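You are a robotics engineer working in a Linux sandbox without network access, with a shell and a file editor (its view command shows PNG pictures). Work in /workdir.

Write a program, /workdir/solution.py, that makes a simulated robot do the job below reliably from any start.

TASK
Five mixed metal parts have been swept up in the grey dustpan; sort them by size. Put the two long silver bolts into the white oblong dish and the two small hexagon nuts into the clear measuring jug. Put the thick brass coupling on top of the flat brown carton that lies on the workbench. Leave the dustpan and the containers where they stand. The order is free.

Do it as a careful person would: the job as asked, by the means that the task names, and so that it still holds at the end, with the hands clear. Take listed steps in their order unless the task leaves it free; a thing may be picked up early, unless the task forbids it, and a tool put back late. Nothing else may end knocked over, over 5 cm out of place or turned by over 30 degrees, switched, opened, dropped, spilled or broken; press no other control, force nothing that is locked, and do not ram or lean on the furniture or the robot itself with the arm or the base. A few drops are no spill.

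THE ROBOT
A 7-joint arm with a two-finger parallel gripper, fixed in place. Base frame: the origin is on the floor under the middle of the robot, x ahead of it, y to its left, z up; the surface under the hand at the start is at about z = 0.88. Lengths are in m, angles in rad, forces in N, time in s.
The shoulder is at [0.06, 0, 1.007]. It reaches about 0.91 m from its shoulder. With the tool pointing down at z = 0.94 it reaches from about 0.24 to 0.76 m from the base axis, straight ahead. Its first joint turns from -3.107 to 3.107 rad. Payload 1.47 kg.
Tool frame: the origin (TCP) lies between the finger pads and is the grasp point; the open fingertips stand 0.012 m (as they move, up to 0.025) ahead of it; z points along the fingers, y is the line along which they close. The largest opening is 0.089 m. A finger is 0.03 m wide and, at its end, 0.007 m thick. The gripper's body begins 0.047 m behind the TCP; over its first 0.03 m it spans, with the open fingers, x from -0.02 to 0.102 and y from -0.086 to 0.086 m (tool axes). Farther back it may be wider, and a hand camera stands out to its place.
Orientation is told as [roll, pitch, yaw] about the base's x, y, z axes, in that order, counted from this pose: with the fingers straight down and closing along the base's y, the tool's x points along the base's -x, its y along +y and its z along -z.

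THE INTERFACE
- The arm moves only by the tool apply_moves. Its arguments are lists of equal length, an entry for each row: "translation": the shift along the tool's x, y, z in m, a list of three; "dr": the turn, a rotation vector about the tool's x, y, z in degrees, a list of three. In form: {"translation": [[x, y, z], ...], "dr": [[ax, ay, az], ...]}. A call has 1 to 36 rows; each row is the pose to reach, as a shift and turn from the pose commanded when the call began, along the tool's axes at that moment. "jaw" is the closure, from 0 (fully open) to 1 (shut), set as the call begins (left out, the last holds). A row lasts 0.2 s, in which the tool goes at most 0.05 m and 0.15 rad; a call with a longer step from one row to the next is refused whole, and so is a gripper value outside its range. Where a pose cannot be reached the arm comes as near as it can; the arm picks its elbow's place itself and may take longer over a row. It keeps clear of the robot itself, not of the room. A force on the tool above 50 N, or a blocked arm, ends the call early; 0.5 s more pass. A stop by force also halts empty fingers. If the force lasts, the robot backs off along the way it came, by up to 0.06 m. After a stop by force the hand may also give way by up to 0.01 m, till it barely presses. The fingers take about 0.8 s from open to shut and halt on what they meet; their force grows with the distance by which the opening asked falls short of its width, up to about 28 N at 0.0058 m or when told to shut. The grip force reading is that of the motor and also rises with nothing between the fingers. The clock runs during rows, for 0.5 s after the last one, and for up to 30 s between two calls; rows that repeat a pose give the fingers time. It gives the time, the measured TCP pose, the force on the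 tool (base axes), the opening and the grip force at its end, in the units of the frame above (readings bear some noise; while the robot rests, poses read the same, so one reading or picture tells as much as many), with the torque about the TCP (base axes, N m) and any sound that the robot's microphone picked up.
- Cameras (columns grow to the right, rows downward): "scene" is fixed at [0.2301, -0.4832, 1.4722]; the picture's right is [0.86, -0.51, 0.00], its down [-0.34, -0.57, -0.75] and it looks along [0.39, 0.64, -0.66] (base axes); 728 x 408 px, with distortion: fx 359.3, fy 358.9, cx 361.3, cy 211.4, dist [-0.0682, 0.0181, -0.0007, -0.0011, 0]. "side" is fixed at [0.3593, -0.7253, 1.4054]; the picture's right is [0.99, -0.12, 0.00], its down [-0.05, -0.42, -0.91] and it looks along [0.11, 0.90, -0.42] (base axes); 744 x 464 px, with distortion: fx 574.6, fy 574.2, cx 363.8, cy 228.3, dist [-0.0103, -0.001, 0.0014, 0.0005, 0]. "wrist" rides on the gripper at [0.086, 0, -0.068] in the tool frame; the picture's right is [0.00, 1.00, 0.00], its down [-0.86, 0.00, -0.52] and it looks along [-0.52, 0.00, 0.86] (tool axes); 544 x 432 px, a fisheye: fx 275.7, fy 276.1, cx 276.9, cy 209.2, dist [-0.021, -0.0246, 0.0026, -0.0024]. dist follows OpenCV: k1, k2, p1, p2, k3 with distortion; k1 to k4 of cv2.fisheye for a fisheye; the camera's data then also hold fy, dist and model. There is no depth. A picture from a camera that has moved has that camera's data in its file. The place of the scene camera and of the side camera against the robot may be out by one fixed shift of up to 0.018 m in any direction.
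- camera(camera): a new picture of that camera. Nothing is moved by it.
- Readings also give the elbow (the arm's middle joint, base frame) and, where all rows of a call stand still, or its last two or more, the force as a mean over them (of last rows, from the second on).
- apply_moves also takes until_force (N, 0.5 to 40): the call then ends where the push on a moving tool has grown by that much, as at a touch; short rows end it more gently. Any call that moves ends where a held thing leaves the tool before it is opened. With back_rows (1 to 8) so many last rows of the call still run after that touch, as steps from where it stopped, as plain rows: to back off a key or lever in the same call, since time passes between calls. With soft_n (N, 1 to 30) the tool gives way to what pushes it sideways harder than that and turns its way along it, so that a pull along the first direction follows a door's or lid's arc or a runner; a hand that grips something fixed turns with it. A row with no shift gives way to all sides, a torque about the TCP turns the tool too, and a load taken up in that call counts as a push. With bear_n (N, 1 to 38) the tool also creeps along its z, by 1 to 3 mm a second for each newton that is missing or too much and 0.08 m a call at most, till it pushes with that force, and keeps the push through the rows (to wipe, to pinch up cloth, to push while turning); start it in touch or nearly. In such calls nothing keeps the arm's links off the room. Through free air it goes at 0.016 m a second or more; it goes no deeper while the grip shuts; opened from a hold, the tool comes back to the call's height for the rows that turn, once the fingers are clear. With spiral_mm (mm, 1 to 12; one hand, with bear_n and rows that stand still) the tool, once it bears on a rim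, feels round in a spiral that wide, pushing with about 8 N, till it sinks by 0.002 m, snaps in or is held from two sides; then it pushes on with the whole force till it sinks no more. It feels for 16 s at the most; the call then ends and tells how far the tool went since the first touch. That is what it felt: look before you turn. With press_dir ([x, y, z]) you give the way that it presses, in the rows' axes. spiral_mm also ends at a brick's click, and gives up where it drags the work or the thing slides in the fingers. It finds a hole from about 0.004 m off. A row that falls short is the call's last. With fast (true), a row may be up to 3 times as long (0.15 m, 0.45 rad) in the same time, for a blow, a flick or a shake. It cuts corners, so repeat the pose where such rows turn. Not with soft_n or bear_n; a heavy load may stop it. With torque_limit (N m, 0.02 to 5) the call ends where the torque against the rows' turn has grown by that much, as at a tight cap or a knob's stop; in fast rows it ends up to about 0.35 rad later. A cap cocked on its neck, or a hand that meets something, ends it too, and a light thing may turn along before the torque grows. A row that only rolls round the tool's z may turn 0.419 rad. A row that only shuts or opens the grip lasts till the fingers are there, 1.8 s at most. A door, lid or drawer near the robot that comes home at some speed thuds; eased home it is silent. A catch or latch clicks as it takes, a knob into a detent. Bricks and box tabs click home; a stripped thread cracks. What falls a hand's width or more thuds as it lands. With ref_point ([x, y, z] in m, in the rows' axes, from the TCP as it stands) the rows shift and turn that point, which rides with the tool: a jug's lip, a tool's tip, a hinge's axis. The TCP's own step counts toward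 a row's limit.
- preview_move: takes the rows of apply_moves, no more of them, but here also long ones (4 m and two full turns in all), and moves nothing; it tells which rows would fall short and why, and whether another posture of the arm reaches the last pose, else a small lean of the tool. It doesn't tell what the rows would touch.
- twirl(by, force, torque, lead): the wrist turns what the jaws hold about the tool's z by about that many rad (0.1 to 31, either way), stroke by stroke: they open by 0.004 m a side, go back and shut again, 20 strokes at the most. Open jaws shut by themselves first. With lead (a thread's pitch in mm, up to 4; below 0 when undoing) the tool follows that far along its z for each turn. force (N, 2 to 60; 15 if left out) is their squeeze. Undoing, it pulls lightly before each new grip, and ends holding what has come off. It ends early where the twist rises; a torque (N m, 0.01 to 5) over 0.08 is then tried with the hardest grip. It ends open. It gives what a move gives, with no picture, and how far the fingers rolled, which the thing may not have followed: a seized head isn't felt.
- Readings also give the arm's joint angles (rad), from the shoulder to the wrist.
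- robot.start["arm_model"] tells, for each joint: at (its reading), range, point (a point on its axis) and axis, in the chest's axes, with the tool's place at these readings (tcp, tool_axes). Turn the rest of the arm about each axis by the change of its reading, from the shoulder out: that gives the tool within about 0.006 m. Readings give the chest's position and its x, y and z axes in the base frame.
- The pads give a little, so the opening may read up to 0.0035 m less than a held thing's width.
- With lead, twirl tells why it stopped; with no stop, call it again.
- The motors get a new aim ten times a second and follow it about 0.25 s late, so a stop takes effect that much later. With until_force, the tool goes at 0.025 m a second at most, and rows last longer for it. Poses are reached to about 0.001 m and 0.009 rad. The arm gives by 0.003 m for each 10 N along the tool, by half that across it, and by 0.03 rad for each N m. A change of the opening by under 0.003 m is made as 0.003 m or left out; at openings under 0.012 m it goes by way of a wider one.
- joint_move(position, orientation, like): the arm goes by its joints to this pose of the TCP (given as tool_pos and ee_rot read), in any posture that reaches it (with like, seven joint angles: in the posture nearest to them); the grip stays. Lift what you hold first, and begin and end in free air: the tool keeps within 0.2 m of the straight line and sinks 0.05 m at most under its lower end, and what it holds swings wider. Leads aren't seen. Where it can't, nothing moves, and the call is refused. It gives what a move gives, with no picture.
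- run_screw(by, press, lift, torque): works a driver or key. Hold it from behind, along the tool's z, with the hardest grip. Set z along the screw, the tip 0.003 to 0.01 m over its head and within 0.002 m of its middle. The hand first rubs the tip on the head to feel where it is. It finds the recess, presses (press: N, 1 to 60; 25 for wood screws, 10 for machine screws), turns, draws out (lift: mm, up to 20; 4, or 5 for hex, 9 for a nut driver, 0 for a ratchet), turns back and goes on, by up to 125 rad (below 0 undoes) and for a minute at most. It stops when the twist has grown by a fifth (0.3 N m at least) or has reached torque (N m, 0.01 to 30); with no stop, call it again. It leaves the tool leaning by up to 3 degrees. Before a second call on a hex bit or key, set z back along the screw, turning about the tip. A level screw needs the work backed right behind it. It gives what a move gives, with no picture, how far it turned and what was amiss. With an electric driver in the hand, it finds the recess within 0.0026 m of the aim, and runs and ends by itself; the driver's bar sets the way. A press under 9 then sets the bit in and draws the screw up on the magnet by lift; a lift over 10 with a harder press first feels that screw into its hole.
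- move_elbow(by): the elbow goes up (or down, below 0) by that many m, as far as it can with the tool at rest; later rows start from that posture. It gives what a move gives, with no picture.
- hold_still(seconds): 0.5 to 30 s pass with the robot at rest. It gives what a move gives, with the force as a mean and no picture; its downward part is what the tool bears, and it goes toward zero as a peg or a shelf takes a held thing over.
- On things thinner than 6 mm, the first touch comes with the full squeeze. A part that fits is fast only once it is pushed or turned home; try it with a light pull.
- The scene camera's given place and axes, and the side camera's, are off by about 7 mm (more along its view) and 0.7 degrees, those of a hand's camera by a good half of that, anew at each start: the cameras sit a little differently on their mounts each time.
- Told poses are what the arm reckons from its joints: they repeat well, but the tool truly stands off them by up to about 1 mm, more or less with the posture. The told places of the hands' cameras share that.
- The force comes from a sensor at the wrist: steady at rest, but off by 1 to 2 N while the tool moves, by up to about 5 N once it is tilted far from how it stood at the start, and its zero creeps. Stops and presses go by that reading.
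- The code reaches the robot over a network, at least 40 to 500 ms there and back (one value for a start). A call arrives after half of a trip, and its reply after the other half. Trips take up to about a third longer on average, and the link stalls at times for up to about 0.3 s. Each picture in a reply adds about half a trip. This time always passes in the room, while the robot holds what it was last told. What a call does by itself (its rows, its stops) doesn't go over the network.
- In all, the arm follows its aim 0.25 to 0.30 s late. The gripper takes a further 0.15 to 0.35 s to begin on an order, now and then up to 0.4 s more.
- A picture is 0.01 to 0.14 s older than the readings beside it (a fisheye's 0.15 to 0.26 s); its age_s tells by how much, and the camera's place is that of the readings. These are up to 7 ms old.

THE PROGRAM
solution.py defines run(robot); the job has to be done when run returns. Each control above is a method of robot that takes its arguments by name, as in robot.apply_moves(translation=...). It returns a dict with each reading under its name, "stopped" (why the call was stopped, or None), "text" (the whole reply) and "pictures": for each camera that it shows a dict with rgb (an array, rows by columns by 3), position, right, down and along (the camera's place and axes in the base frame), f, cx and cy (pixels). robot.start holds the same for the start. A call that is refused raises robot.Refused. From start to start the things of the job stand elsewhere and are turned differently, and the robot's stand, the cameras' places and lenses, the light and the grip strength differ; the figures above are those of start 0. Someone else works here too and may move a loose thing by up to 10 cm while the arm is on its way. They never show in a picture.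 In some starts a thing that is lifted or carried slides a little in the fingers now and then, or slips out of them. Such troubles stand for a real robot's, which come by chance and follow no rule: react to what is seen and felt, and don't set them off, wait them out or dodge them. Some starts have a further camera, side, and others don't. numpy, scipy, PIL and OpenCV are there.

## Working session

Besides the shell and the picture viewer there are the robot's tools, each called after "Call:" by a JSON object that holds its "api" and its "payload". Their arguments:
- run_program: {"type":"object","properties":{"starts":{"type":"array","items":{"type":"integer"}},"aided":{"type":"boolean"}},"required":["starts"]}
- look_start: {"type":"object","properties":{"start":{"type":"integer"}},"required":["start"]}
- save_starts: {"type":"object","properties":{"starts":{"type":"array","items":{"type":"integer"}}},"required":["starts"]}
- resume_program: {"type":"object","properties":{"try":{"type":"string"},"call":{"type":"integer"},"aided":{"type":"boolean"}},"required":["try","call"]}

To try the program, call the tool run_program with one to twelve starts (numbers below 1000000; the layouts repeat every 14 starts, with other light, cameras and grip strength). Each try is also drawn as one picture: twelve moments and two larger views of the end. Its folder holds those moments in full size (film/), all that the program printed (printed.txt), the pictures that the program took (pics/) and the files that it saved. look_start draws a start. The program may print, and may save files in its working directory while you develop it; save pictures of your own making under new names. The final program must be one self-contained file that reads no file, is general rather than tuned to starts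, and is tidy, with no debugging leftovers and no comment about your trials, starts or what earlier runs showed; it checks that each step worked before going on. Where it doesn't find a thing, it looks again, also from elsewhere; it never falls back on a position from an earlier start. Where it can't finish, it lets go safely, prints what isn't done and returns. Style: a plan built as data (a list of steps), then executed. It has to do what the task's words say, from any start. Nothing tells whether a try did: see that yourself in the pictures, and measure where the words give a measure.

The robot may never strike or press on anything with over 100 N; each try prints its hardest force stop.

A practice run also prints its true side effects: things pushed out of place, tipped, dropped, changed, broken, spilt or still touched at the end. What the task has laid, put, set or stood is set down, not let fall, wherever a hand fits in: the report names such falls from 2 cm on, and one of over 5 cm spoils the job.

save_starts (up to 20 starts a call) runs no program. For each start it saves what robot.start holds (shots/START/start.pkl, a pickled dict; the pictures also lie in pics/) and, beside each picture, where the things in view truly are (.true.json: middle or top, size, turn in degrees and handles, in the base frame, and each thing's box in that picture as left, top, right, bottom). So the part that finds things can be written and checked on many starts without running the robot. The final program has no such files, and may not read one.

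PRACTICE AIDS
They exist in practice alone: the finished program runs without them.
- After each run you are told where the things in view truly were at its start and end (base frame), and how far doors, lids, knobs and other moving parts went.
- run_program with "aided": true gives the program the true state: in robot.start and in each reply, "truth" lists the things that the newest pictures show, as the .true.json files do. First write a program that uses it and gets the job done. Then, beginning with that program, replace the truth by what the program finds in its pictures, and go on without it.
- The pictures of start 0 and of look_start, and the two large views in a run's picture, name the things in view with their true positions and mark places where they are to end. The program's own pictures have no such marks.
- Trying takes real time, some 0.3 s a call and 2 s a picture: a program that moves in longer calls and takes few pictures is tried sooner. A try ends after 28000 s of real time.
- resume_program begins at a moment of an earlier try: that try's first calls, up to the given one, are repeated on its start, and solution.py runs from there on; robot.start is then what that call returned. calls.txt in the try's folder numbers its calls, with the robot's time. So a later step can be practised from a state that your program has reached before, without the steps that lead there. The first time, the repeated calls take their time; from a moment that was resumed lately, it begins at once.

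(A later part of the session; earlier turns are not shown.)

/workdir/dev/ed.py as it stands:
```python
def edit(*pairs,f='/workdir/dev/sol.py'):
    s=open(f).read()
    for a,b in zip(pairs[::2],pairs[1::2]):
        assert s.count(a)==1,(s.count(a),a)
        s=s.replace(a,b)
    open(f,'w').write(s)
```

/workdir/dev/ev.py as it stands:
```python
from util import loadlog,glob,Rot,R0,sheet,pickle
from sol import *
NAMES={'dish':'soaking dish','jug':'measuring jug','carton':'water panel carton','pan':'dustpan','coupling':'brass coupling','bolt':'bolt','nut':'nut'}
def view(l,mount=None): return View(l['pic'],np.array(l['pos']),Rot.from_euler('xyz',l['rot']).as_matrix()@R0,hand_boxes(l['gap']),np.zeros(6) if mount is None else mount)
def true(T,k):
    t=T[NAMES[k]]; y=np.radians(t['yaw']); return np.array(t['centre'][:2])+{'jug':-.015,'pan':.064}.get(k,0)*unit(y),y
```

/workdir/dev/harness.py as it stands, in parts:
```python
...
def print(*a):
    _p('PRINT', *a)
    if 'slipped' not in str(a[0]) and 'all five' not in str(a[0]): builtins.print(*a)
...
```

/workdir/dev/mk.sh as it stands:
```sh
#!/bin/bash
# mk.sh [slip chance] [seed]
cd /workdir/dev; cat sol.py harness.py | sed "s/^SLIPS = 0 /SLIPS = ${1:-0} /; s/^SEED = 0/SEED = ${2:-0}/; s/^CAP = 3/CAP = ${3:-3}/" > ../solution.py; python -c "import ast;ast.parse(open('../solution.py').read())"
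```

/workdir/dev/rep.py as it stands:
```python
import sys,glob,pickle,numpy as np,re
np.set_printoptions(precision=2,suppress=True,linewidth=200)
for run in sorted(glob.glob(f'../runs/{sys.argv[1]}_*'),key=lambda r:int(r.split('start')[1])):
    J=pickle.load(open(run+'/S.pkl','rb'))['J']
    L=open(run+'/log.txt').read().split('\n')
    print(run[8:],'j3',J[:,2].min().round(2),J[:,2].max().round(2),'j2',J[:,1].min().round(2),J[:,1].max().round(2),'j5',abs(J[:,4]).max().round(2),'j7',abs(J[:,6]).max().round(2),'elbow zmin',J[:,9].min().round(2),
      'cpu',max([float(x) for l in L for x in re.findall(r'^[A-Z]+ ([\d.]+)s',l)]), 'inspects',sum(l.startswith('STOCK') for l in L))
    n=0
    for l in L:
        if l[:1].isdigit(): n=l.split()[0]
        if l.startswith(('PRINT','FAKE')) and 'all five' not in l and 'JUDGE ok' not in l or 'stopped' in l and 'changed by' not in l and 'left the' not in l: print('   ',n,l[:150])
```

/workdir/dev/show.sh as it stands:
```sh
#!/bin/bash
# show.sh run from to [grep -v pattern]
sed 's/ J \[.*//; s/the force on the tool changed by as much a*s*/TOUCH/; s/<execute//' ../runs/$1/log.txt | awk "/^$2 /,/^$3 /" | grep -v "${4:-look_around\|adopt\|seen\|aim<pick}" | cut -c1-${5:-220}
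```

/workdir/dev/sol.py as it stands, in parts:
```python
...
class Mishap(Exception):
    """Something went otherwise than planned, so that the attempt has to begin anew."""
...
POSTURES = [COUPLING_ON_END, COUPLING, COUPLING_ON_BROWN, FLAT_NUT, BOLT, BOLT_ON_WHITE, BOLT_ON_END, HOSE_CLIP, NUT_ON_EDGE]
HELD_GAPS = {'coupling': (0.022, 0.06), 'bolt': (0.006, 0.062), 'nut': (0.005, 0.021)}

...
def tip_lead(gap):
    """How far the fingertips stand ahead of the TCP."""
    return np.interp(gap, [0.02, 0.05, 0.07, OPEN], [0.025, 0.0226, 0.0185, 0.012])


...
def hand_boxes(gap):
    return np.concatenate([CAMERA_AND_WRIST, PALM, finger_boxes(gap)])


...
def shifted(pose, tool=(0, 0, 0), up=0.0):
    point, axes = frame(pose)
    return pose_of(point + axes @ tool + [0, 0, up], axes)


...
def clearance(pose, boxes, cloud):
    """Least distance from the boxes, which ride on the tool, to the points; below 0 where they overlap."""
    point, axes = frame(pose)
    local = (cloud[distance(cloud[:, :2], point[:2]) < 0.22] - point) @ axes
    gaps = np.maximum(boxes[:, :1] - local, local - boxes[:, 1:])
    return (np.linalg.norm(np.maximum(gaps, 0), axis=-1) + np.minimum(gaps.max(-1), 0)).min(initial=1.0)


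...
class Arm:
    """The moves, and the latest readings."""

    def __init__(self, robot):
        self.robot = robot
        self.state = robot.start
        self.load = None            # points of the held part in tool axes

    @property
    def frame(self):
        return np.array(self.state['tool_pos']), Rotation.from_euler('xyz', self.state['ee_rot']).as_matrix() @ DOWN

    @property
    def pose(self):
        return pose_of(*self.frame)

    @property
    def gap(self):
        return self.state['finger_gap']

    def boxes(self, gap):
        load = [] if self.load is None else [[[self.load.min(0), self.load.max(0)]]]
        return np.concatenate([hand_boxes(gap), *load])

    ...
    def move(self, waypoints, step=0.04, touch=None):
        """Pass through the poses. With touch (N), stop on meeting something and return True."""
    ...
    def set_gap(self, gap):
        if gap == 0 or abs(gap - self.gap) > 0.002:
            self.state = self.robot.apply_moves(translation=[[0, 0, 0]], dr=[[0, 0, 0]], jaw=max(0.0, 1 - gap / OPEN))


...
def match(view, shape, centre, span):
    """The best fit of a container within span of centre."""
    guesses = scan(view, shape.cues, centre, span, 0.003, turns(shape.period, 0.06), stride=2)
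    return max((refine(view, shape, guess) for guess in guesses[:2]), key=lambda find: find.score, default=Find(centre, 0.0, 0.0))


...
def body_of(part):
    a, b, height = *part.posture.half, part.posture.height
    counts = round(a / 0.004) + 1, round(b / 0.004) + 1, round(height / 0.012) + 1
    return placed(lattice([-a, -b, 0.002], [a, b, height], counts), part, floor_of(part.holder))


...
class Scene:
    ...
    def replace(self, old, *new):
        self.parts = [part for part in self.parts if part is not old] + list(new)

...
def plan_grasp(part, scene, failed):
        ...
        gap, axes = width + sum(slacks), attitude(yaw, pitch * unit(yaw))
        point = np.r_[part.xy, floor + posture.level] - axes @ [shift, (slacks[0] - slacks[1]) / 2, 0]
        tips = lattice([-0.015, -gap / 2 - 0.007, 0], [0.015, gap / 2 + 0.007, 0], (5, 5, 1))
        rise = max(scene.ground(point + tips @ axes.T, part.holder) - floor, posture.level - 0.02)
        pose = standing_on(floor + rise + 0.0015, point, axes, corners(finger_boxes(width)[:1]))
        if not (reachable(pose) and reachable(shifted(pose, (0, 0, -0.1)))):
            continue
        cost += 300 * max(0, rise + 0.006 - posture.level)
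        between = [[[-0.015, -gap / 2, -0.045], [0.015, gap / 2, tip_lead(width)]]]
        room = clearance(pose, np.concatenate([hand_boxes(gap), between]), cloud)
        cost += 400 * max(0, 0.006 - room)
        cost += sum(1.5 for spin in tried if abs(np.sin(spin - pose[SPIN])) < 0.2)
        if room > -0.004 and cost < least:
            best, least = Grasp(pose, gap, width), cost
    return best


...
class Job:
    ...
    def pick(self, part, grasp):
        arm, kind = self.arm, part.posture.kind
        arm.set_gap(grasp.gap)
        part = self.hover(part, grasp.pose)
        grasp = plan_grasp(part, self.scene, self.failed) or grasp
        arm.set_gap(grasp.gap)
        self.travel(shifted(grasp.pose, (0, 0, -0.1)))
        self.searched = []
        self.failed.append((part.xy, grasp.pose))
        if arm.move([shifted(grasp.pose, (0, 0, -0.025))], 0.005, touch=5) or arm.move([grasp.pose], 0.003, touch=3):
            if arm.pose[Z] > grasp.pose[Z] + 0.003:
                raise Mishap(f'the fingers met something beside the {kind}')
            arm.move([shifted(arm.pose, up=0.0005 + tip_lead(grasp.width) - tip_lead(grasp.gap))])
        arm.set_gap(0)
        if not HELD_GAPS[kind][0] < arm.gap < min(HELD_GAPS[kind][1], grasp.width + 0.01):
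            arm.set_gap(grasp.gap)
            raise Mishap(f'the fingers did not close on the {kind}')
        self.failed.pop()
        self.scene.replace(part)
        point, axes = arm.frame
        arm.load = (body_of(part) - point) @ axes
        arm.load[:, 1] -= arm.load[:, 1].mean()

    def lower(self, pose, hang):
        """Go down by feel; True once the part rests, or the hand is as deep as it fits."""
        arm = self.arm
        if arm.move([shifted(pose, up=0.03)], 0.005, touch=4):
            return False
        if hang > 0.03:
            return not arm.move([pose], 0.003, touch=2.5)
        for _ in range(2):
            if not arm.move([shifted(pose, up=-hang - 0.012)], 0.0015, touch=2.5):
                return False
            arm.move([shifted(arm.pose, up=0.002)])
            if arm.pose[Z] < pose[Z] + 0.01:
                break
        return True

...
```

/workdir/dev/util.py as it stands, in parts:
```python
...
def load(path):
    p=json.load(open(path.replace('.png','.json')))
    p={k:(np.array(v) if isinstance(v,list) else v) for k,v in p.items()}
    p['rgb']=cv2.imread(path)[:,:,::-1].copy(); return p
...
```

```bash
cd /workdir/dev && ./show.sh 016_start14 1 131 'look_around\|adopt\|seen\|^[0-9]* \(PIC\|joint\|move_\)\|travel' 260 | head -70; python rep.py 016
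```

```text
CAL [-0.0042  0.0019  0.0005 -0.0019 -0.0029 -0.0007]
STOCK 3.5s nut@pan[0.361 0.14 ] y0.00 s0.96 e0; nut@pan[0.392 0.07 ] y0.00 s0.96 e1; bolt@pan[0.422 0.123] y2.16 s0.84 e2
STOCK 3.7s boltE@None[0.518 0.113] y0.00 s0.89 e1; nut@pan[0.361 0.14 ] y0.00 s0.96 e0; nut@pan[0.392 0.07 ] y0.00 s0.96 e1; bolt@pan[0.42  0.122] y2.16 s0.86 e2
STOCK 6.9s coupling@carton[0.529 0.409] y2.64 s0.68 e4; boltE@None[0.518 0.113] y0.00 s0.89 e1; nut@pan[0.361 0.14 ] y0.00 s0.96 e0; nut@pan[0.392 0.07 ] y0.00 s0.96 e1; bolt@pan[0.42  0.122] y2.16 s0.86 e2
GRASP 0.1s coupling@carton[0.529 0.409] y2.64 s0.68 e4 (array([0.5289, 0.4094, 0.9556]), array([1.92, 0.  , 0.  ]), 0.051)
26 apply pick<attempt 1 {'jaw': 0.43} [0.4551, 0.2627, 1.1095] [1.57 0.15 0.  ]  [-0.2, 0.0, -0.2] 0.0508 683.7
GRASP 0.1s coupling@carton[0.524 0.414] y2.64 s0.73 e3 (array([0.5202, 0.4164, 0.9586]), array([ 1.9 ,  0.08, -0.24]), 0.051)
30 apply pick<attempt 16 {'until_force': 5} [0.5142, 0.4197, 0.982] [ 1.89  0.08 -0.24]  [-0.5, -0.1, -0.7] 0.0508 693.2
31 apply pick<attempt 9 {'until_force': 3} [0.5202, 0.4166, 0.9593] [ 1.9   0.08 -0.24]  [-0.4, 0.1, -0.5] 0.0508 695.9
32 apply pick<attempt 1 {'jaw': 1.0} [0.5202, 0.4165, 0.9593] [ 1.91  0.08 -0.24]  [-0.4, 0.0, -0.2] 0.0312 698.1
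RELEASE 0.2s carton [0.4603 0.4923 0.9642] [2.24 0.   0.  ] 0.0
RELEASE 0.1s carton [0.4592 0.4918 0.9642] [2.26 0.   0.  ] 0.0
36 apply lower<set_down<attempt 10 {'until_force': 4} [0.4593, 0.491, 0.9935] [ 2.25 -0.   -0.  ]  [-0.4, 0.1, -1.1] 0.0312 706.6
37 apply lower<set_down<attempt 28 {'until_force': 2.5} [0.4592, 0.4923, 0.9661] [ 2.26  0.   -0.  ] stopped in row 22: TOUCH [-0.5, 0.0, -0.7] 0.0312 711.8
38 apply lower<set_down<attempt 1 {} [0.4592, 0.492, 0.9676] [ 2.26  0.   -0.  ]  [-0.2, 0.1, -1.3] 0.0312 712.9
39 apply set_down<attempt 1 {'jaw': 0.49} [0.4593, 0.4921, 0.968] [ 2.26  0.   -0.  ]  [-0.2, 0.1, -0.7] 0.0452 714.3
GRASP 0.1s boltE@None[0.518 0.113] y0.00 s0.89 e1 (array([0.5161, 0.1132, 0.9294]), array([ 2.64,  0.22, -0.12]), 0.032)
42 apply pick<attempt 1 {'jaw': 0.64} [0.3891, 0.4628, 1.1099] [2.26 0.15 0.01]  [-0.2, 0.0, -0.1] 0.032 720.5
GRASP 0.2s boltE@None[0.519 0.114] y0.00 s0.88 e2 (array([0.5165, 0.1143, 0.9294]), array([ 2.63,  0.22, -0.12]), 0.032)
46 apply pick<attempt 16 {'until_force': 5} [0.5106, 0.1162, 0.9537] [ 2.63  0.22 -0.12]  [-0.1, -0.1, -0.1] 0.032 730.9
47 apply pick<attempt 9 {'until_force': 3} [0.5169, 0.1141, 0.9289] [ 2.64  0.22 -0.12]  [-0.5, -0.4, -0.1] 0.032 733.6
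48 apply pick<attempt 1 {'jaw': 1.0} [0.5166, 0.114, 0.929] [ 2.64  0.22 -0.12]  [-0.2, -0.1, -0.3] 0.0095 735.2
RELEASE 0.3s carton [0.513  0.5364 0.974 ] [ 3.14  0.8  -0.  ] 0.0
RELEASE 2.1s carton [0.5141 0.5382 0.974 ] [ 3.14  0.8  -0.  ] 0.0
52 apply lower<set_down<attempt 16 {'until_force': 4} [0.5143, 0.5374, 1.004] [3.14 0.8  0.  ]  [-0.4, -0.2, -0.7] 0.0095 750.2
53 apply lower<set_down<attempt 28 {'until_force': 2.5} [0.5137, 0.5379, 0.9756] [ 3.15  0.8  -0.  ] stopped in row 22: TOUCH [-0.4, -0.3, 0.5] 0.0095 755.6
54 apply lower<set_down<attempt 1 {} [0.5136, 0.5383, 0.9771] [ 3.15  0.8  -0.  ]  [-0.2, -0.1, -0.8] 0.0095 756.6
55 apply set_down<attempt 1 {'jaw': 0.74} [0.5139, 0.5382, 0.9775] [ 3.15  0.8  -0.  ]  [-0.1, 0.0, -0.3] 0.0235 758.1
STOCK 6.4s coupling@carton[0.464 0.492] y0.08 s0.73 e3; nut@pan[0.361 0.14 ] y0.00 s0.96 e0; nut@pan[0.392 0.07 ] y0.00 s0.96 e1; bolt@carton[0.513 0.527] y0.96 s0.92 e1; bolt@pan[0.42  0.122] y2.16 s0.86 e2
GRASP 0.0s bolt@carton[0.513 0.527] y0.96 s0.92 e1 (array([0.5096, 0.5225, 0.9594]), array([3.24, 0.25, 0.02]), 0.032)
62 apply pick<attempt 1 {'jaw': 0.64} [0.4762, 0.4928, 1.11] [1.57 0.25 0.  ]  [-0.3, -0.3, -0.5] 0.0325 780.5
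GRASP 0.0s bolt@carton[0.513 0.529] y0.96 s0.82 e2 (array([0.5096, 0.5245, 0.9594]), array([3.24, 0.25, 0.02]), 0.032)
66 apply pick<attempt 16 {'until_force': 5} [0.5062, 0.5189, 0.9831] [3.24 0.25 0.03]  [-0.2, -0.2, -0.5] 0.0325 791.3
67 apply pick<attempt 9 {'until_force': 3} [0.5092, 0.525, 0.959] [3.24 0.25 0.03]  [-0.1, 0.0, -0.5] 0.0325 794.0
68 apply pick<attempt 1 {'jaw': 1.0} [0.5093, 0.5249, 0.9599] [3.24 0.25 0.03]  [0.0, -0.1, 0.4] 0.01 795.6
RELEASE 1.2s dish [0.6791 0.1338 0.9196] [2.17 0.   0.  ] 0.0
RELEASE 0.9s dish [0.6652 0.1189 0.9196] [2.19 0.   0.  ] 0.0
72 apply lower<set_down<attempt 19 {'until_force': 4} [0.6648, 0.1187, 0.95] [2.19 0.   0.  ]  [-0.1, -0.4, -0.9] 0.01 811.2
73 apply lower<set_down<attempt 29 {'until_force': 2.5} [0.6652, 0.1188, 0.9204] [2.19 0.   0.  ] stopped in row 23: TOUCH [-0.1, -0.2, -0.2] 0.01 816.6
74 apply lower<set_down<attempt 1 {} [0.6655, 0.1189, 0.9227] [2.19 0.   0.  ]  [-0.2, -0.2, -0.8] 0.01 817.6
75 apply set_down<attempt 1 {'jaw': 0.73} [0.6655, 0.1189, 0.9227] [2.19 0.   0.  ]  [-0.2, -0.4, -0.4] 0.0235 819.0
GRASP 0.0s bolt@pan[0.42  0.122] y2.16 s0.86 e2 (array([0.4199, 0.1222, 0.91  ]), array([1.83, 0.  , 0.  ]), 0.032)
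78 apply pick<attempt 1 {'jaw': 0.64} [0.5953, 0.144, 1.1094] [2.19 0.14 0.  ]  [-0.1, -0.4, -0.4] 0.0315 824.5
GRASP 0.0s bolt@pan[0.424 0.116] y2.08 s0.80 e5 (array([0.424, 0.116, 0.91 ]), array([1.77, 0.  , 0.  ]), 0.032)
82 apply pick<attempt 16 {'until_force': 5} [0.4233, 0.1157, 0.9354] [ 1.77  0.   -0.01]  [0.0, -0.4, -0.4] 0.0315 833.5
83 apply pick<attempt 9 {'until_force': 3} [0.424, 0.1165, 0.9096] [ 1.77 -0.    0.  ]  [0.0, 0.0, -0.1] 0.0315 836.1
84 apply pick<attempt 1 {'jaw': 1.0} [0.4239, 0.1166, 0.9095] [ 1.77 -0.    0.  ]  [0.1, -0.4, -0.3] 0.0095 837.8
RELEASE 1.7s dish [0.634  0.0864 0.909 ] [2.24 0.   0.  ] 0.0
RELEASE 1.6s dish [0.6333 0.0869 0.909 ] [2.22 0.   0.  ] 0.0
88 apply lower<set_down<attempt 21 {'until_force': 4} [0.6332, 0.0869, 0.9385] [ 2.22  0.   -0.  ]  [-0.2, -0.4, -1.1] 0.0095 852.8
89 apply lower<set_down<attempt 28 {'until_force': 2.5} [0.6333, 0.0868, 0.9099] [ 2.22  0.   -0.  ] stopped in row 22: TOUCH [0.1, -0.5, -0.1] 0.0095 858.1
90 apply lower<set_down<attempt 1 {} [0.6333, 0.0866, 0.912] [ 2.23  0.   -0.  ]  [0.2, -0.3, -1.1] 0.0095 859.3
91 apply set_down<attempt 1 {'jaw': 0.74} [0.6334, 0.0867, 0.912] [ 2.22  0.   -0.  ]  [0.0, -0.3, -0.7] 0.0232 860.8
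GRASP 0.0s nut@pan[0.361 0.14 ] y0.00 s0.96 e0 (array([0.3613, 0.1397, 0.91  ]), array([3.23, 0.  , 0.  ]), 0.038)
94 apply pick<attempt 1 {'jaw': 0.57} [0.5634, 0.1143, 1.1097] [ 2.22  0.15 -0.  ]  [0.0, -0.5, -0.7] 0.0385 866.3
GRASP 0.0s nut@pan[0.36 0.14] y0.00 s0.97 e1 (array([0.3605, 0.1399, 0.91  ]), array([3.23, 0.  , 0.  ]), 0.038)
98 apply pick<attempt 16 {'until_force': 5} [0.3602, 0.1398, 0.934] [ 3.23 -0.   -0.  ]  [-0.1, -0.4, -0.5] 0.0385 876.7
99 apply pick<attempt 9 {'until_force': 3} [0.3604, 0.14, 0.9105] [ 3.23 -0.   -0.  ]  [-0.1, -0.4, -0.6] 0.0385 879.3
100 apply pick<attempt 1 {'jaw': 1.0} [0.3605, 0.14, 0.9107] [ 3.22  0.   -0.  ]  [-0.1, -0.4, -0.2] 0.016 881.0
RELEASE 0.6s jug [ 0.5697 -0.2048  0.9942] [3.84 0.   0.  ] 0.084
RELEASE 0.5s jug [ 0.5667 -0.2048  0.9942] [3.69 0.   0.  ] 0.084
104 apply lower<set_down<attempt 15 {'until_force': 4} [0.5673, -0.2048, 1.0241] [ 3.68  0.   -0.  ]  [-0.1, -0.4, -0.5] 0.016 895.6
105 apply lower<set_down<attempt 10 {'until_force': 2.5} [0.5668, -0.2045, 0.994] [ 3.69 -0.   -0.  ]  [0.0, -0.2, -1.0] 0.016 898.5
106 apply set_down<attempt 1 {'jaw': 0.66} [0.5668, -0.2046, 0.9945] [3.69 0.   0.01]  [0.0, -0.3, -0.5] 0.0305 899.9
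GRASP 0.0s nut@pan[0.392 0.07 ] y0.00 s0.96 e1 (array([0.3916, 0.0699, 0.91  ]), array([3.2, 0. , 0. ]), 0.038)
109 apply pick<attempt 1 {'jaw': 0.57} [0.486, -0.198, 1.1101] [ 3.69  0.15 -0.01]  [0.0, -0.5, -0.4] 0.0385 905.2
GRASP 0.0s nut@pan[0.391 0.07 ] y0.00 s0.97 e0 (array([0.3908, 0.0699, 0.91  ]), array([3.2, 0. , 0. ]), 0.038)
113 apply pick<attempt 15 {'until_force': 5} [0.3908, 0.0692, 0.935] [ 3.19 -0.   -0.  ]  [-0.1, -0.5, -0.6] 0.0385 914.8
114 apply pick<attempt 9 {'until_force': 3} [0.3913, 0.0702, 0.9107] [ 3.2 -0.  -0. ]  [-0.3, -0.5, -0.7] 0.0385 917.5
115 apply pick<attempt 1 {'jaw': 1.0} [0.3912, 0.07, 0.9107] [3.2 0.  0. ]  [-0.1, -0.5, -0.5] 0.018 919.1
016_start14 j3 -0.06 1.06 j2 -0.63 0.75 j5 0.85 j7 1.71 elbow zmin 1.2 cpu 6.9 inspects 5
```

```bash
cd /workdir/dev && python rep.py 014 | grep -v "slipped\|no longer" | cut -c1-110 | awk '/^014/{print; next} {printf "%s:%s ", $1, ($2=="FAKE"?"F":substr($0, index($0,$3), 60))} /no room|did not|met some|found/{print ""}' | cut -c1-400 | head -70
```

```text
014_start14 j3 -0.85 1.44 j2 -1.3 0.82 j5 0.92 j7 2.53 elbow zmin 1.13 cpu 14.2 inspects 63
24:F 41:F 59:F 103:coupling: the fingers met something beside the coupling 
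119:F 137:F 154:F 171:F 188:F 206:F 223:F 241:F 258:F 369:no bolt is to be found 
380:F 397:F 595:no bolt is to be found 
603:NOT DONE: bolt to the dish 603:WRONG bolt [0.518, 0.112, 0.908] 603:JUDGE FAIL 4 014_start15 j3 -0.65 1.25 j2 -0.74 0.95 j5 0.81 j7 2.29 elbow zmin 1.14 cpu 13.0 inspects 40
24:F 72:F 89:F 106:F 123:F 156:F 207:F 224:F 255:F 272:F 289:F 306:F 320:nut: the fingers did not close on the nut 
336:F 353:F 370:F 402:F 419:F 439:nut: the fingers did not close on the nut 
458:nut: the fingers did not close on the nut 
472:nut: the fingers did not close on the nut 
487:nut: the fingers did not close on the nut 
503:F 517:nut: the fingers did not close on the nut 
530:nut: the fingers did not close on the nut 
541:nut: the fingers met something beside the nut 
014_start16 j3 -1.05 2.92 j2 -0.85 0.87 j5 0.74 j7 2.27 elbow zmin 1.21 cpu 12.5 inspects 55
23:F 40:F 101:F 118:F 136:F 153:F 165:bolt: the fingers met something beside the bolt 
196:F 336:no bolt is to be found 
362:F 519:no bolt is to be found 
526:NOT DONE: bolt to the dish 014_start17 j3 -0.02 2.38 j2 -0.9 0.88 j5 0.76 j7 1.77 elbow zmin 1.16 cpu 9.0 inspects 18
24:F 41:F 88:F 120:F 138:F 155:F 186:F 199:bolt: the fingers met something beside the bolt 
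211:bolt: the fingers met something beside the bolt 
229:F 263:F 309:F 014_start18 j3 -1.11 0.91 j2 -0.89 0.72 j5 0.68 j7 2.02 elbow zmin 1.19 cpu 13.8 inspects 82
24:F 41:F 47:coupling: the hand finds no room around the coupling 
56:coupling: the hand finds no room around the coupling 
64:coupling: the hand finds no room around the coupling 
70:coupling: the hand finds no room around the coupling 
78:coupling: the hand finds no room around the coupling 
86:coupling: the hand finds no room around the coupling 
94:coupling: the hand finds no room around the coupling 
100:coupling: the hand finds no room around the coupling 
106:coupling: the hand finds no room around the coupling 
112:coupling: the hand finds no room around the coupling 
145:F 178:F 190:nut: the fingers met something beside the nut 
206:F 238:F 255:F 272:F 407:no nut is to be found 
458:coupling: the hand finds no room around the coupling 
464:coupling: the hand finds no room around the coupling 
488:coupling: the hand finds no room around the coupling 
497:coupling: the hand finds no room around the coupling 
505:coupling: the hand finds no room around the coupling 
511:coupling: the hand finds no room around the coupling 
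519:coupling: the hand finds no room around the coupling 
525:coupling: the hand finds no room around the coupling 
531:coupling: the hand finds no room around the coupling 
537:coupling: the hand finds no room around the coupling 
543:coupling: the hand finds no room around the coupling 
549:coupling: the hand finds no room around the coupling 
669:no nut is to be found 
677:NOT DONE: coupling to the carton 677:NOT DONE: nut to the jug 677:WRONG nut [0.35, -0.246, 0.888] 677:WRONG brass coupling [0.457, 0.088, 0.893] 677:JUDGE FAIL 3 014_start19 j3 -1.18 0.43 j2 -0.83 0.88 j5 0.76 j7 1.89 elbow zmin 1.16 cpu 13.0 inspects 43
23:F 40:F 57:F 74:F 91:F 106:bolt: the fingers did not close on the bolt 
123:F 140:F 157:F 287:no bolt is to be found 
313:F 330:F 347:F 014_start20 j3 -0.25 0.98 j2 -0.52 0.78 j5 0.63 j7 2.27 elbow zmin 1.18 cpu 13.0 inspects 40
25:F 39:coupling: the fingers did not close on the coupling 
73:F 106:bolt: the hand finds no room around the bolt 
114:bolt: the hand finds no room around the bolt 
130:F 147:F 164:F 218:bolt: the hand finds no room around the bolt 
224:bolt: the hand finds no room around the bolt 
230:bolt: the hand finds no room around the bolt 
236:bolt: the hand finds no room around the bolt 
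242:bolt: the hand finds no room around the bolt 
248:bolt: the hand finds no room around the bolt 
265:F 282:F 325:bolt: the hand finds no room around the bolt 
331:bolt: the hand finds no room around the bolt 
337:bolt: the hand finds no room around the bolt 
343:bolt: the hand finds no room around the bolt 
349:bolt: the hand finds no room around the bolt 
355:bolt: the hand finds no room around the bolt 
361:bolt: the hand finds no room around the bolt 
367:bolt: the hand finds no room around the bolt 
373:bolt: the hand finds no room around the bolt 
379:bolt: the hand finds no room around the bolt 
385:bolt: the hand finds no room around the bolt 
```

Call:
{"api": "resume_program", "payload": {"try": "014_start18", "call": 41, "aided": true}}

```text
start 18: the program ran to its end; ended at 1374 s after 483 calls; force stops 0; side effects: dustpan was pushed out of place; dustpan was to be left alone; picture: runs/017_start18/film.png
truly, at the start (base frame, m): bolt middle [0.48, -0.013, 0.892], turned -90.0 degrees; soaking dish middle [0.76, -0.115, 0.922], turned 40.0 degrees; bolt middle [0.36, -0.013, 0.892], turned -90.0 degrees; nut middle [0.44, -0.063, 0.888], turned -90.0 degrees; measuring jug middle [0.365, -0.39, 0.952], turned 92.0 degrees; nut middle [0.41, 0.007, 0.888], turned -90.0 degrees; brass coupling middle [0.39, -0.063, 0.898], turned -90.0 degrees; water panel carton middle [0.551, 0.397, 0.905], turned 0.0 degrees; dustpan middle [0.42, 0.025, 0.912], turned -90.0 degrees; power switch middle [0.664, -0.395, 1.126], turned to 0.0 degrees (shut 0.0, open 70.0); hose clip middle [0.32, -0.263, 0.886], turned -90.0 degrees; humidity dial middle [0.665, -0.435, 1.228], turned to 0.0 degrees (shut 0.0, open 270.0); water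 valve lever middle [0.556, -0.425, 0.945], turned to 0.0 degrees (shut 0.0, open 90.0); blower switch middle [0.664, -0.475, 1.126], turned to 0.0 degrees (shut 0.0, open 70.0)
truly, at the end (base frame, m): bolt middle [0.759, -0.114, 0.893], turned -52.0 degrees; soaking dish middle [0.76, -0.115, 0.922], turned 40.0 degrees; bolt middle [0.73, -0.142, 0.891], turned 129.0 degrees; nut middle [0.688, 0.123, 0.891], turned 59.0 degrees; measuring jug middle [0.365, -0.39, 0.952], turned 92.0 degrees; nut middle [0.361, -0.411, 0.888], turned -119.0 degrees; brass coupling middle [0.546, 0.392, 0.943], turned -88.0 degrees; water panel carton middle [0.551, 0.396, 0.905], turned 0.0 degrees; carton flap middle [0.377, 0.397, 0.904], turned to -0.0 degrees (shut 0.0, open 170.0)
truly, parts that move: power switch turns from 0 (shut) to 70 (open) degrees: 0 at the start, 0 to 0 on the way, 0 at the end; humidity dial turns from 0 (shut) to 270 (open) degrees: 0 at the start, 0 to 0 on the way, 0 at the end; water valve lever turns from 0 (shut) to 90 (open) degrees: 0 at the start, 0 to 0 on the way, 0 at the end; blower switch turns from 0 (shut) to 70 (open) degrees: 0 at the start, 0 to 0 on the way, 0 at the end; carton flap turns from 0 (shut) to 170 (open) degrees: -0 at the start, -0 to -0 on the way, -0 at the end; tuck tongue turns from 0 (shut) to 95 (open) degrees: -0 at the start, -0.1 to -0 on the way, -0.1 at the end; humidifier door turns from 0 (shut) to 112 (open) degrees: 0.1 at the start, 0.1 to 0.1 on the way, 0.1 at the end
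bolt: the bolt is no longer where it was
nut: the nut is no longer where it was
no nut is to be found
no nut is to be found
NOT DONE: nut to the jug
WRONG nut [0.688, 0.123, 0.891]
JUDGE FAIL 4
calls 477 pics 210 time 1367.8 fake 0
```

```bash
cd /workdir/dev && python rep.py 017;  ./show.sh 017_start18 1 80 'look_around\|adopt\|seen\|^[0-9]* \(PIC\|joint\|move_\)\|travel' 260 | head -40
```

```text
017_start18 j3 -0.72 1.32 j2 -1.02 0.75 j5 0.82 j7 2.34 elbow zmin 1.19 cpu 10.4 inspects 63
    46 PRINT bolt: the bolt is no longer where it was
    208 PRINT nut: the nut is no longer where it was
    337 PRINT no nut is to be found
    469 PRINT no nut is to be found
    477 PRINT NOT DONE: nut to the jug
    477 PRINT WRONG nut [0.688, 0.123, 0.891]
    477 PRINT JUDGE FAIL 4
CAL [ 0.002   0.0034  0.0007 -0.0027  0.0012  0.0002]
STOCK 3.6s nut@pan[ 0.445 -0.061] y0.00 s0.97 e1; nut@pan[0.414 0.009] y0.00 s0.95 e2; bolt@pan[ 0.486 -0.009] y1.68 s0.88 e1; bolt@pan[ 0.363 -0.011] y1.68 s0.87 e3
STOCK 7.6s coupling@None[0.455 0.089] y0.00 s0.82 e2; nut@pan[ 0.445 -0.061] y0.00 s0.97 e1; nut@pan[0.413 0.008] y0.00 s0.96 e2; bolt@pan[ 0.485 -0.011] y1.68 s0.89 e1; bolt@pan[ 0.363 -0.011] y1.68 s0.87 e3
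GRASP 0.3s coupling@None[0.455 0.089] y0.00 s0.82 e2 (array([0.455 , 0.0923, 0.9091]), array([2.91, 0.  , 0.  ]), 0.045)
20 apply pick<attempt 1 {'jaw': 0.49} [0.5099, 0.107, 1.1102] [ 4.71 -0.    0.  ]  [-0.3, 0.0, -0.2] 0.0456 159.2
GRASP 0.3s coupling@None[0.456 0.087] y0.08 s0.85 e2 (array([0.4554, 0.0903, 0.9091]), array([3., 0., 0.]), 0.045)
24 apply pick<attempt 15 {'until_force': 5} [0.4559, 0.0908, 0.934] [ 3. -0. -0.]  [0.1, 0.1, 0.0] 0.0456 168.8
25 apply pick<attempt 9 {'until_force': 3} [0.4555, 0.0901, 0.9089] [ 3. -0. -0.]  [0.0, 0.0, -0.2] 0.0456 171.2
26 apply pick<attempt 1 {'jaw': 1.0} [0.4553, 0.0896, 0.9091] [ 3.   -0.   -0.01]  [-0.8, 0.9, -0.2] 0.0339 176.8
RELEASE 0.0s carton [0.5498 0.3961 0.9572] [2.46 0.   0.  ] 0.0
RELEASE 0.0s carton [0.55   0.3959 0.9572] [4.03 0.   0.  ] 0.0
RELEASE 0.0s carton [0.5485 0.3914 0.9572] [4.04 0.   0.  ] 0.0
38 apply lower<set_down<attempt 11 {'until_force': 4} [0.5487, 0.3908, 0.9874] [ 4.03 -0.   -0.  ]  [0.0, 0.1, -4.2] 0.0339 200.8
39 apply lower<set_down<attempt 29 {'until_force': 2.5} [0.5493, 0.391, 0.959] [ 4.04  0.   -0.01] stopped in row 24: TOUCH [-0.4, -0.4, -0.5] 0.0339 206.2
40 apply lower<set_down<attempt 1 {} [0.5493, 0.391, 0.9596] [ 4.04  0.   -0.  ]  [-0.2, -0.2, -2.8] 0.0339 206.9
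41 apply set_down<attempt 1 {'jaw': 0.46} [0.5492, 0.3911, 0.9608] [ 4.04  0.   -0.  ]  [0.1, 0.0, -0.4] 0.0483 208.3
GRASP 0.0s bolt@pan[ 0.485 -0.011] y1.68 s0.89 e342 (array([ 0.4849, -0.0109,  0.91  ]), array([1.71, 0.  , 0.  ]), 0.032)
44 apply pick<attempt 1 {'jaw': 0.64} [0.5202, 0.3215, 1.1102] [ 4.04  0.15 -0.  ]  [-0.1, -0.1, -0.4] 0.0324 214.0
PRINT bolt: the bolt is no longer where it was
STOCK 2.7s coupling@carton[0.545 0.392] y1.60 s0.71 e2
STOCK 7.3s coupling@carton[0.545 0.392] y1.60 s0.71 e2
STOCK 3.4s coupling@carton[0.545 0.392] y1.60 s0.71 e2
STOCK 6.9s coupling@carton[0.545 0.392] y1.60 s0.71 e2
STOCK 2.9s coupling@carton[0.545 0.392] y1.60 s0.71 e2
```

View /workdir/runs/017_start18/film.png

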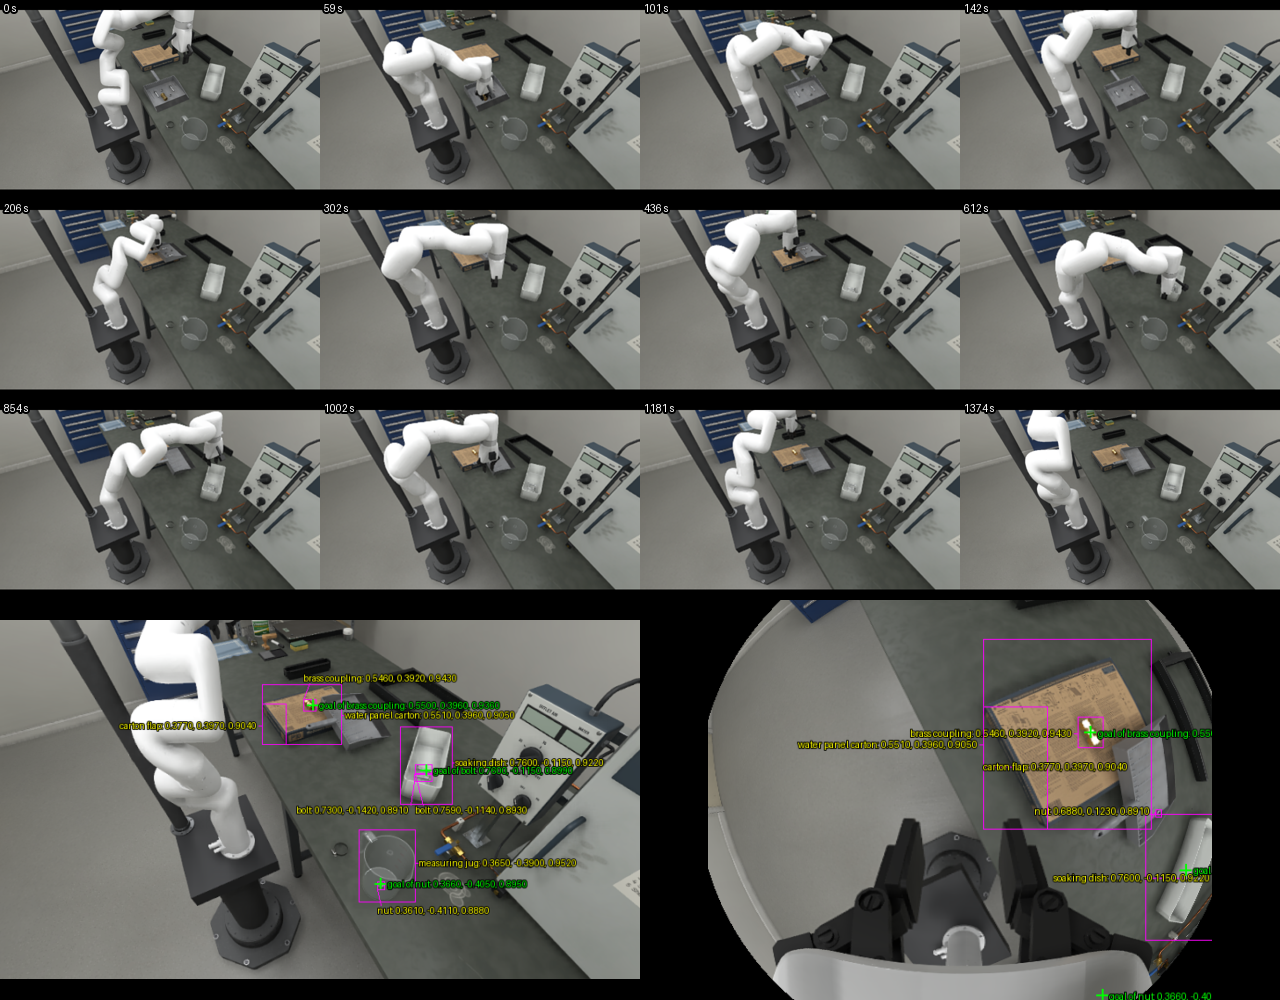

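```bash
cd /workdir/dev && ./show.sh 017_start18 18 50 'seen' 260; cat crop2.py
```

```text
18 apply travel<look<look_around 16 {} [0.51, 0.107, 1.1102] [ 4.71 -0.    0.  ]  [-0.2, 0.0, -0.2] 0.0 149.7
19 PIC 8 snap<look<look_around
  adopt pan True [([0.427, -0.038], 4.74, 0.74), ([0.424, -0.035], 4.74, 0.56), ([0.424, -0.037], 4.73, 0.7)]
STOCK 7.6s coupling@None[0.455 0.089] y0.00 s0.82 e2; nut@pan[ 0.445 -0.061] y0.00 s0.97 e1; nut@pan[0.413 0.008] y0.00 s0.96 e2; bolt@pan[ 0.485 -0.011] y1.68 s0.89 e1; bolt@pan[ 0.363 -0.011] y1.68 s0.87 e3
GRASP 0.3s coupling@None[0.455 0.089] y0.00 s0.82 e2 (array([0.455 , 0.0923, 0.9091]), array([2.91, 0.  , 0.  ]), 0.045)
20 apply pick<attempt 1 {'jaw': 0.49} [0.5099, 0.107, 1.1102] [ 4.71 -0.    0.  ]  [-0.3, 0.0, -0.2] 0.0456 159.2
21 apply travel<hover<pick 17 {} [0.4547, 0.0919, 1.0088] [ 2.92  0.   -0.  ]  [0.1, -0.2, -0.4] 0.0456 163.2
22 PIC 9 snap<hover<pick
GRASP 0.3s coupling@None[0.456 0.087] y0.08 s0.85 e2 (array([0.4554, 0.0903, 0.9091]), array([3., 0., 0.]), 0.045)
23 apply travel<pick<attempt 4 {} [0.4554, 0.0903, 1.0088] [ 2.99 -0.   -0.  ]  [0.1, 0.2, -0.1] 0.0456 165.2
24 apply pick<attempt 15 {'until_force': 5} [0.4559, 0.0908, 0.934] [ 3. -0. -0.]  [0.1, 0.1, 0.0] 0.0456 168.8
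25 apply pick<attempt 9 {'until_force': 3} [0.4555, 0.0901, 0.9089] [ 3. -0. -0.]  [0.0, 0.0, -0.2] 0.0456 171.2
26 apply pick<attempt 1 {'jaw': 1.0} [0.4553, 0.0896, 0.9091] [ 3.   -0.   -0.01]  [-0.8, 0.9, -0.2] 0.0339 176.8
RELEASE 0.0s carton [0.5498 0.3961 0.9572] [2.46 0.   0.  ] 0.0
27 apply travel<set_down<attempt 24 {} [0.5496, 0.3967, 1.0409] [2.47 0.01 0.01]  [-0.2, 0.1, -4.6] 0.0339 182.2
28 PIC 10 snap<set_down<attempt
  adopt carton False [([0.572, 0.395], 0.0, 0.44)]
29 apply travel<look<look_around 11 {} [0.523, 0.3747, 1.1109] [ 1.56  0.15 -0.01]  [0.5, 0.1, -4.9] 0.0339 185.4
30 PIC 11 snap<look<look_around
31 apply travel<look<look_around 16 {} [0.523, 0.3737, 1.1094] [3.14 0.15 0.01]  [0.3, 0.0, -4.6] 0.0339 189.3
32 PIC 12 snap<look<look_around
33 apply travel<look<look_around 16 {} [0.5226, 0.3739, 1.1099] [ 4.71  0.14 -0.  ]  [0.0, 0.0, -4.6] 0.0339 193.2
34 PIC 13 snap<look<look_around
  adopt carton False [([0.554, 0.396], 3.16, 0.46), ([0.551, 0.395], 3.16, 0.48), ([0.55, 0.393], 3.08, 0.45)]
RELEASE 0.0s carton [0.55   0.3959 0.9572] [4.03 0.   0.  ] 0.0
35 apply travel<set_down<attempt 11 {} [0.5511, 0.3958, 1.0424] [4.04 0.01 0.01]  [0.2, 0.0, -3.5] 0.0339 196.4
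36 PIC 14 snap<set_down<attempt
  adopt carton True [([0.548, 0.392], 0.0, 0.57)]
RELEASE 0.0s carton [0.5485 0.3914 0.9572] [4.04 0.   0.  ] 0.0
37 apply travel<set_down<attempt 4 {} [0.5483, 0.3918, 1.0377] [ 4.04 -0.   -0.01]  [0.3, -0.1, -4.4] 0.0339 198.0
38 apply lower<set_down<attempt 11 {'until_force': 4} [0.5487, 0.3908, 0.9874] [ 4.03 -0.   -0.  ]  [0.0, 0.1, -4.2] 0.0339 200.8
39 apply lower<set_down<attempt 29 {'until_force': 2.5} [0.5493, 0.391, 0.959] [ 4.04  0.   -0.01] stopped in row 24: TOUCH [-0.4, -0.4, -0.5] 0.0339 206.2
40 apply lower<set_down<attempt 1 {} [0.5493, 0.391, 0.9596] [ 4.04  0.   -0.  ]  [-0.2, -0.2, -2.8] 0.0339 206.9
41 apply set_down<attempt 1 {'jaw': 0.46} [0.5492, 0.3911, 0.9608] [ 4.04  0.   -0.  ]  [0.1, 0.0, -0.4] 0.0483 208.3
42 apply travel<look<confirm 8 {} [0.5202, 0.3212, 1.1102] [ 4.04  0.15 -0.  ]  [0.0, 0.0, -0.5] 0.0483 210.7
43 PIC 15 snap<look<confirm
GRASP 0.0s bolt@pan[ 0.485 -0.011] y1.68 s0.89 e342 (array([ 0.4849, -0.0109,  0.91  ]), array([1.71, 0.  , 0.  ]), 0.032)
44 apply pick<attempt 1 {'jaw': 0.64} [0.5202, 0.3215, 1.1102] [ 4.04  0.15 -0.  ]  [-0.1, -0.1, -0.4] 0.0324 214.0
45 apply travel<hover<pick 31 {} [0.4857, -0.0108, 1.0098] [1.7 0.  0. ]  [-0.1, -0.1, -0.6] 0.0324 220.8
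46 PIC 16 snap<hover<pick
PRINT bolt: the bolt is no longer where it was
47 apply travel<look<look_around 6 {} [0.4854, -0.0108, 1.1091] [ 1.58 -0.    0.  ]  [0.0, 0.0, -0.6] 0.0324 222.8
48 PIC 17 snap<look<look_around
49 apply travel<look<look_around 16 {} [0.4862, -0.0106, 1.1103] [ 3.14  0.01 -0.  ]  [-0.2, 0.0, -0.3] 0.0324 226.8
50 PIC 18 snap<look<look_around
from ev import *
from util import plane
import sys
# crop2.py run:call:x:y ... -> the three pictures after that call, about x,y
ims=[]
for a in sys.argv[1:]:
    run,n,x,y=a.split(':'); log,_=loadlog('../runs/'+run); c=np.array([float(x),float(y),.89])
    for l in [l for l in log if l['n']>=int(n) and distance(l['pos'][:2],c[:2])<.13][:3]:
        t=min(l['truth'],key=lambda t:distance(t['centre'],c))
        im=plane(l['pic'],c,[1,0,0],[0,-1,0],(-.07,.07),(-.07,.07),.00066)[:210,:210].copy(); cv2.putText(im,f"{run[9:]} {l['n']} {t['centre']}",(1,12),0,.36,(0,255,255)); ims.append(im)
sheet(ims,6,'a.png')
```

```bash
cd /workdir/dev && cat > p4.py <<'EOF'
from ed import edit
edit("""        between = [[[-0.015, -gap / 2, -0.045], [0.015, gap / 2, tip_lead(width)]]]
        room = clearance(pose, np.concatenate([hand_boxes(gap), between]), cloud)
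""","""        jaws = [[[-0.015, -gap / 2 - 0.007, -0.045], [0.015, gap / 2 + 0.007, tip_lead(width)]]]
        room = clearance(pose, np.concatenate([hand_boxes(gap), jaws]), cloud)
""",
"""    def boxes(self, gap):
        load""","""    @property
    def weight(self):
        return -self.state['contact_force'][2]

    def boxes(self, gap):
        load""",
)
s=open('sol.py').read()
a=s.index("        self.failed.append((part.xy, grasp.pose))"); b=s.index("    def lower(self, pose, hang):")
s=s[:a]+'''        self.failed.append((part.xy, grasp.pose))
        tare = arm.weight
        if arm.move([shifted(grasp.pose, (0, 0, -0.025))], 0.005, touch=5) or arm.move([grasp.pose], 0.003, touch=3):
            if arm.pose[Z] > grasp.pose[Z] + 0.003:
                raise Mishap(f'the fingers met something beside the {kind}')
            arm.move([shifted(arm.pose, up=0.0005 + tip_lead(grasp.width) - tip_lead(grasp.gap))])
        arm.set_gap(0)
        low, (point, axes) = arm.pose, arm.frame
        if HELD_GAPS[kind][0] < arm.gap < min(HELD_GAPS[kind][1], grasp.width + 0.01):
            arm.load = (body_of(part) - point) @ axes
            arm.load[:, 1] -= arm.load[:, 1].mean()
            arm.move([shifted(low, (0, 0, -0.02))], 0.01)
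            if arm.weight - tare < HEAVIEST:
                self.failed.pop()
                self.scene.replace(part)
                return
            arm.move([low], 0.005, touch=8)
            arm.load = None
        arm.set_gap(grasp.gap)
        raise Mishap(f'the fingers did not close on the {kind} alone')

'''+s[b:]
s=s.replace("HELD_GAPS = {","HEAVIEST = 2.0              # N; no part weighs as much\nHELD_GAPS = {")
open('sol.py','w').write(s)
EOF
python p4.py && ./mk.sh 0 0 3 && cat > t15.py <<'EOF'
import re,glob,numpy as np
# force change between hover (empty) and first carry reading
D={}
for run in sorted(glob.glob('../runs/01[0-6]_*')):
    try: L=open(run+'/log.txt').read().split('\n')
    except: continue
    kind=None;tare=None;st=0
    for l in L:
        m=re.match(r'GRASP \S+ (\w+?)E?@',l)
        if m: kind=m.group(1)
        m=re.match(r'\d+ apply (\S+) .*\[(\S+), (\S+), (\S+)\] (\S+) \S+ J',l)
        if not m: continue
        f=float(m.group(4))
        if m.group(1).startswith('travel<pick'): tare=f; st=1
        elif m.group(1).startswith('travel<set_down') and st==1:
            st=0
            if float(m.group(5))>.005: D.setdefault(kind,[]).append(tare-f)
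for k,v in D.items(): print(k,len(v),np.percentile(v,[0,5,50,95,100]).round(2))
EOF
python t15.py
```

```text
coupling 45 [0.2  0.32 0.9  1.38 1.4 ]
bolt 99 [-0.5  -0.11  0.5   0.9   1.2 ]
nut 76 [-0.7  -0.32  0.2   0.8   1.1 ]
```

Call:
{"api": "resume_program", "payload": {"try": "014_start18", "call": 41, "aided": true}}

```text
start 18: the program ran to its end; ended at 738 s after 246 calls; force stops 0; side effects: none; picture: runs/018_start18/film.png
truly, at the start (base frame, m): bolt middle [0.48, -0.013, 0.892], turned -90.0 degrees; soaking dish middle [0.76, -0.115, 0.922], turned 40.0 degrees; bolt middle [0.36, -0.013, 0.892], turned -90.0 degrees; nut middle [0.44, -0.063, 0.888], turned -90.0 degrees; measuring jug middle [0.365, -0.39, 0.952], turned 92.0 degrees; nut middle [0.41, 0.007, 0.888], turned -90.0 degrees; brass coupling middle [0.39, -0.063, 0.898], turned -90.0 degrees; water panel carton middle [0.551, 0.397, 0.905], turned 0.0 degrees; dustpan middle [0.42, 0.025, 0.912], turned -90.0 degrees; power switch middle [0.664, -0.395, 1.126], turned to 0.0 degrees (shut 0.0, open 70.0); hose clip middle [0.32, -0.263, 0.886], turned -90.0 degrees; humidity dial middle [0.665, -0.435, 1.228], turned to 0.0 degrees (shut 0.0, open 270.0); water valve lever middle [0.556, -0.425, 0.945], turned to 0.0 degrees (shut 0.0, open 90.0); blower switch middle [0.664, -0.475, 1.126], turned to 0.0 degrees (shut 0.0, open 70.0)
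truly, at the end (base frame, m): bolt middle [0.715, -0.164, 0.893], turned -50.0 degrees; soaking dish middle [0.76, -0.115, 0.922], turned 40.0 degrees; bolt middle [0.767, -0.116, 0.893], turned 127.0 degrees; nut middle [0.369, -0.404, 0.896], turned -156.0 degrees; measuring jug middle [0.365, -0.39, 0.952], turned 92.0 degrees; nut middle [0.368, -0.407, 0.888], turned 180.0 degrees; brass coupling middle [0.548, 0.395, 0.943], turned 180.0 degrees; water panel carton middle [0.551, 0.397, 0.905], turned 0.0 degrees; tuck tongue middle [0.385, 0.397, 0.927], turned to -0.0 degrees (shut 0.0, open 95.0); carton flap middle [0.377, 0.397, 0.904], turned to -0.0 degrees (shut 0.0, open 170.0)
truly, parts that move: power switch turns from 0 (shut) to 70 (open) degrees: 0 at the start, 0 to 0 on the way, 0 at the end; humidity dial turns from 0 (shut) to 270 (open) degrees: 0 at the start, 0 to 0 on the way, 0 at the end; water valve lever turns from 0 (shut) to 90 (open) degrees: 0 at the start, 0 to 0 on the way, 0 at the end; blower switch turns from 0 (shut) to 70 (open) degrees: 0 at the start, 0 to 0 on the way, 0 at the end; carton flap turns from 0 (shut) to 170 (open) degrees: -0 at the start, -0 to -0 on the way, -0 at the end; humidifier door turns from 0 (shut) to 112 (open) degrees: 0.1 at the start, 0.1 to 0.1 on the way, 0.1 at the end; tuck tongue turns from 0 (shut) to 95 (open) degrees: -0 at the start, -0 to -0 on the way, -0 at the end
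coupling: the fingers met something beside the coupling
coupling: the fingers met something beside the coupling
coupling: the fingers met something beside the coupling
bolt: the fingers did not close on the bolt alone
JUDGE ok
calls 240 pics 70 time 732.0 fake 0
```

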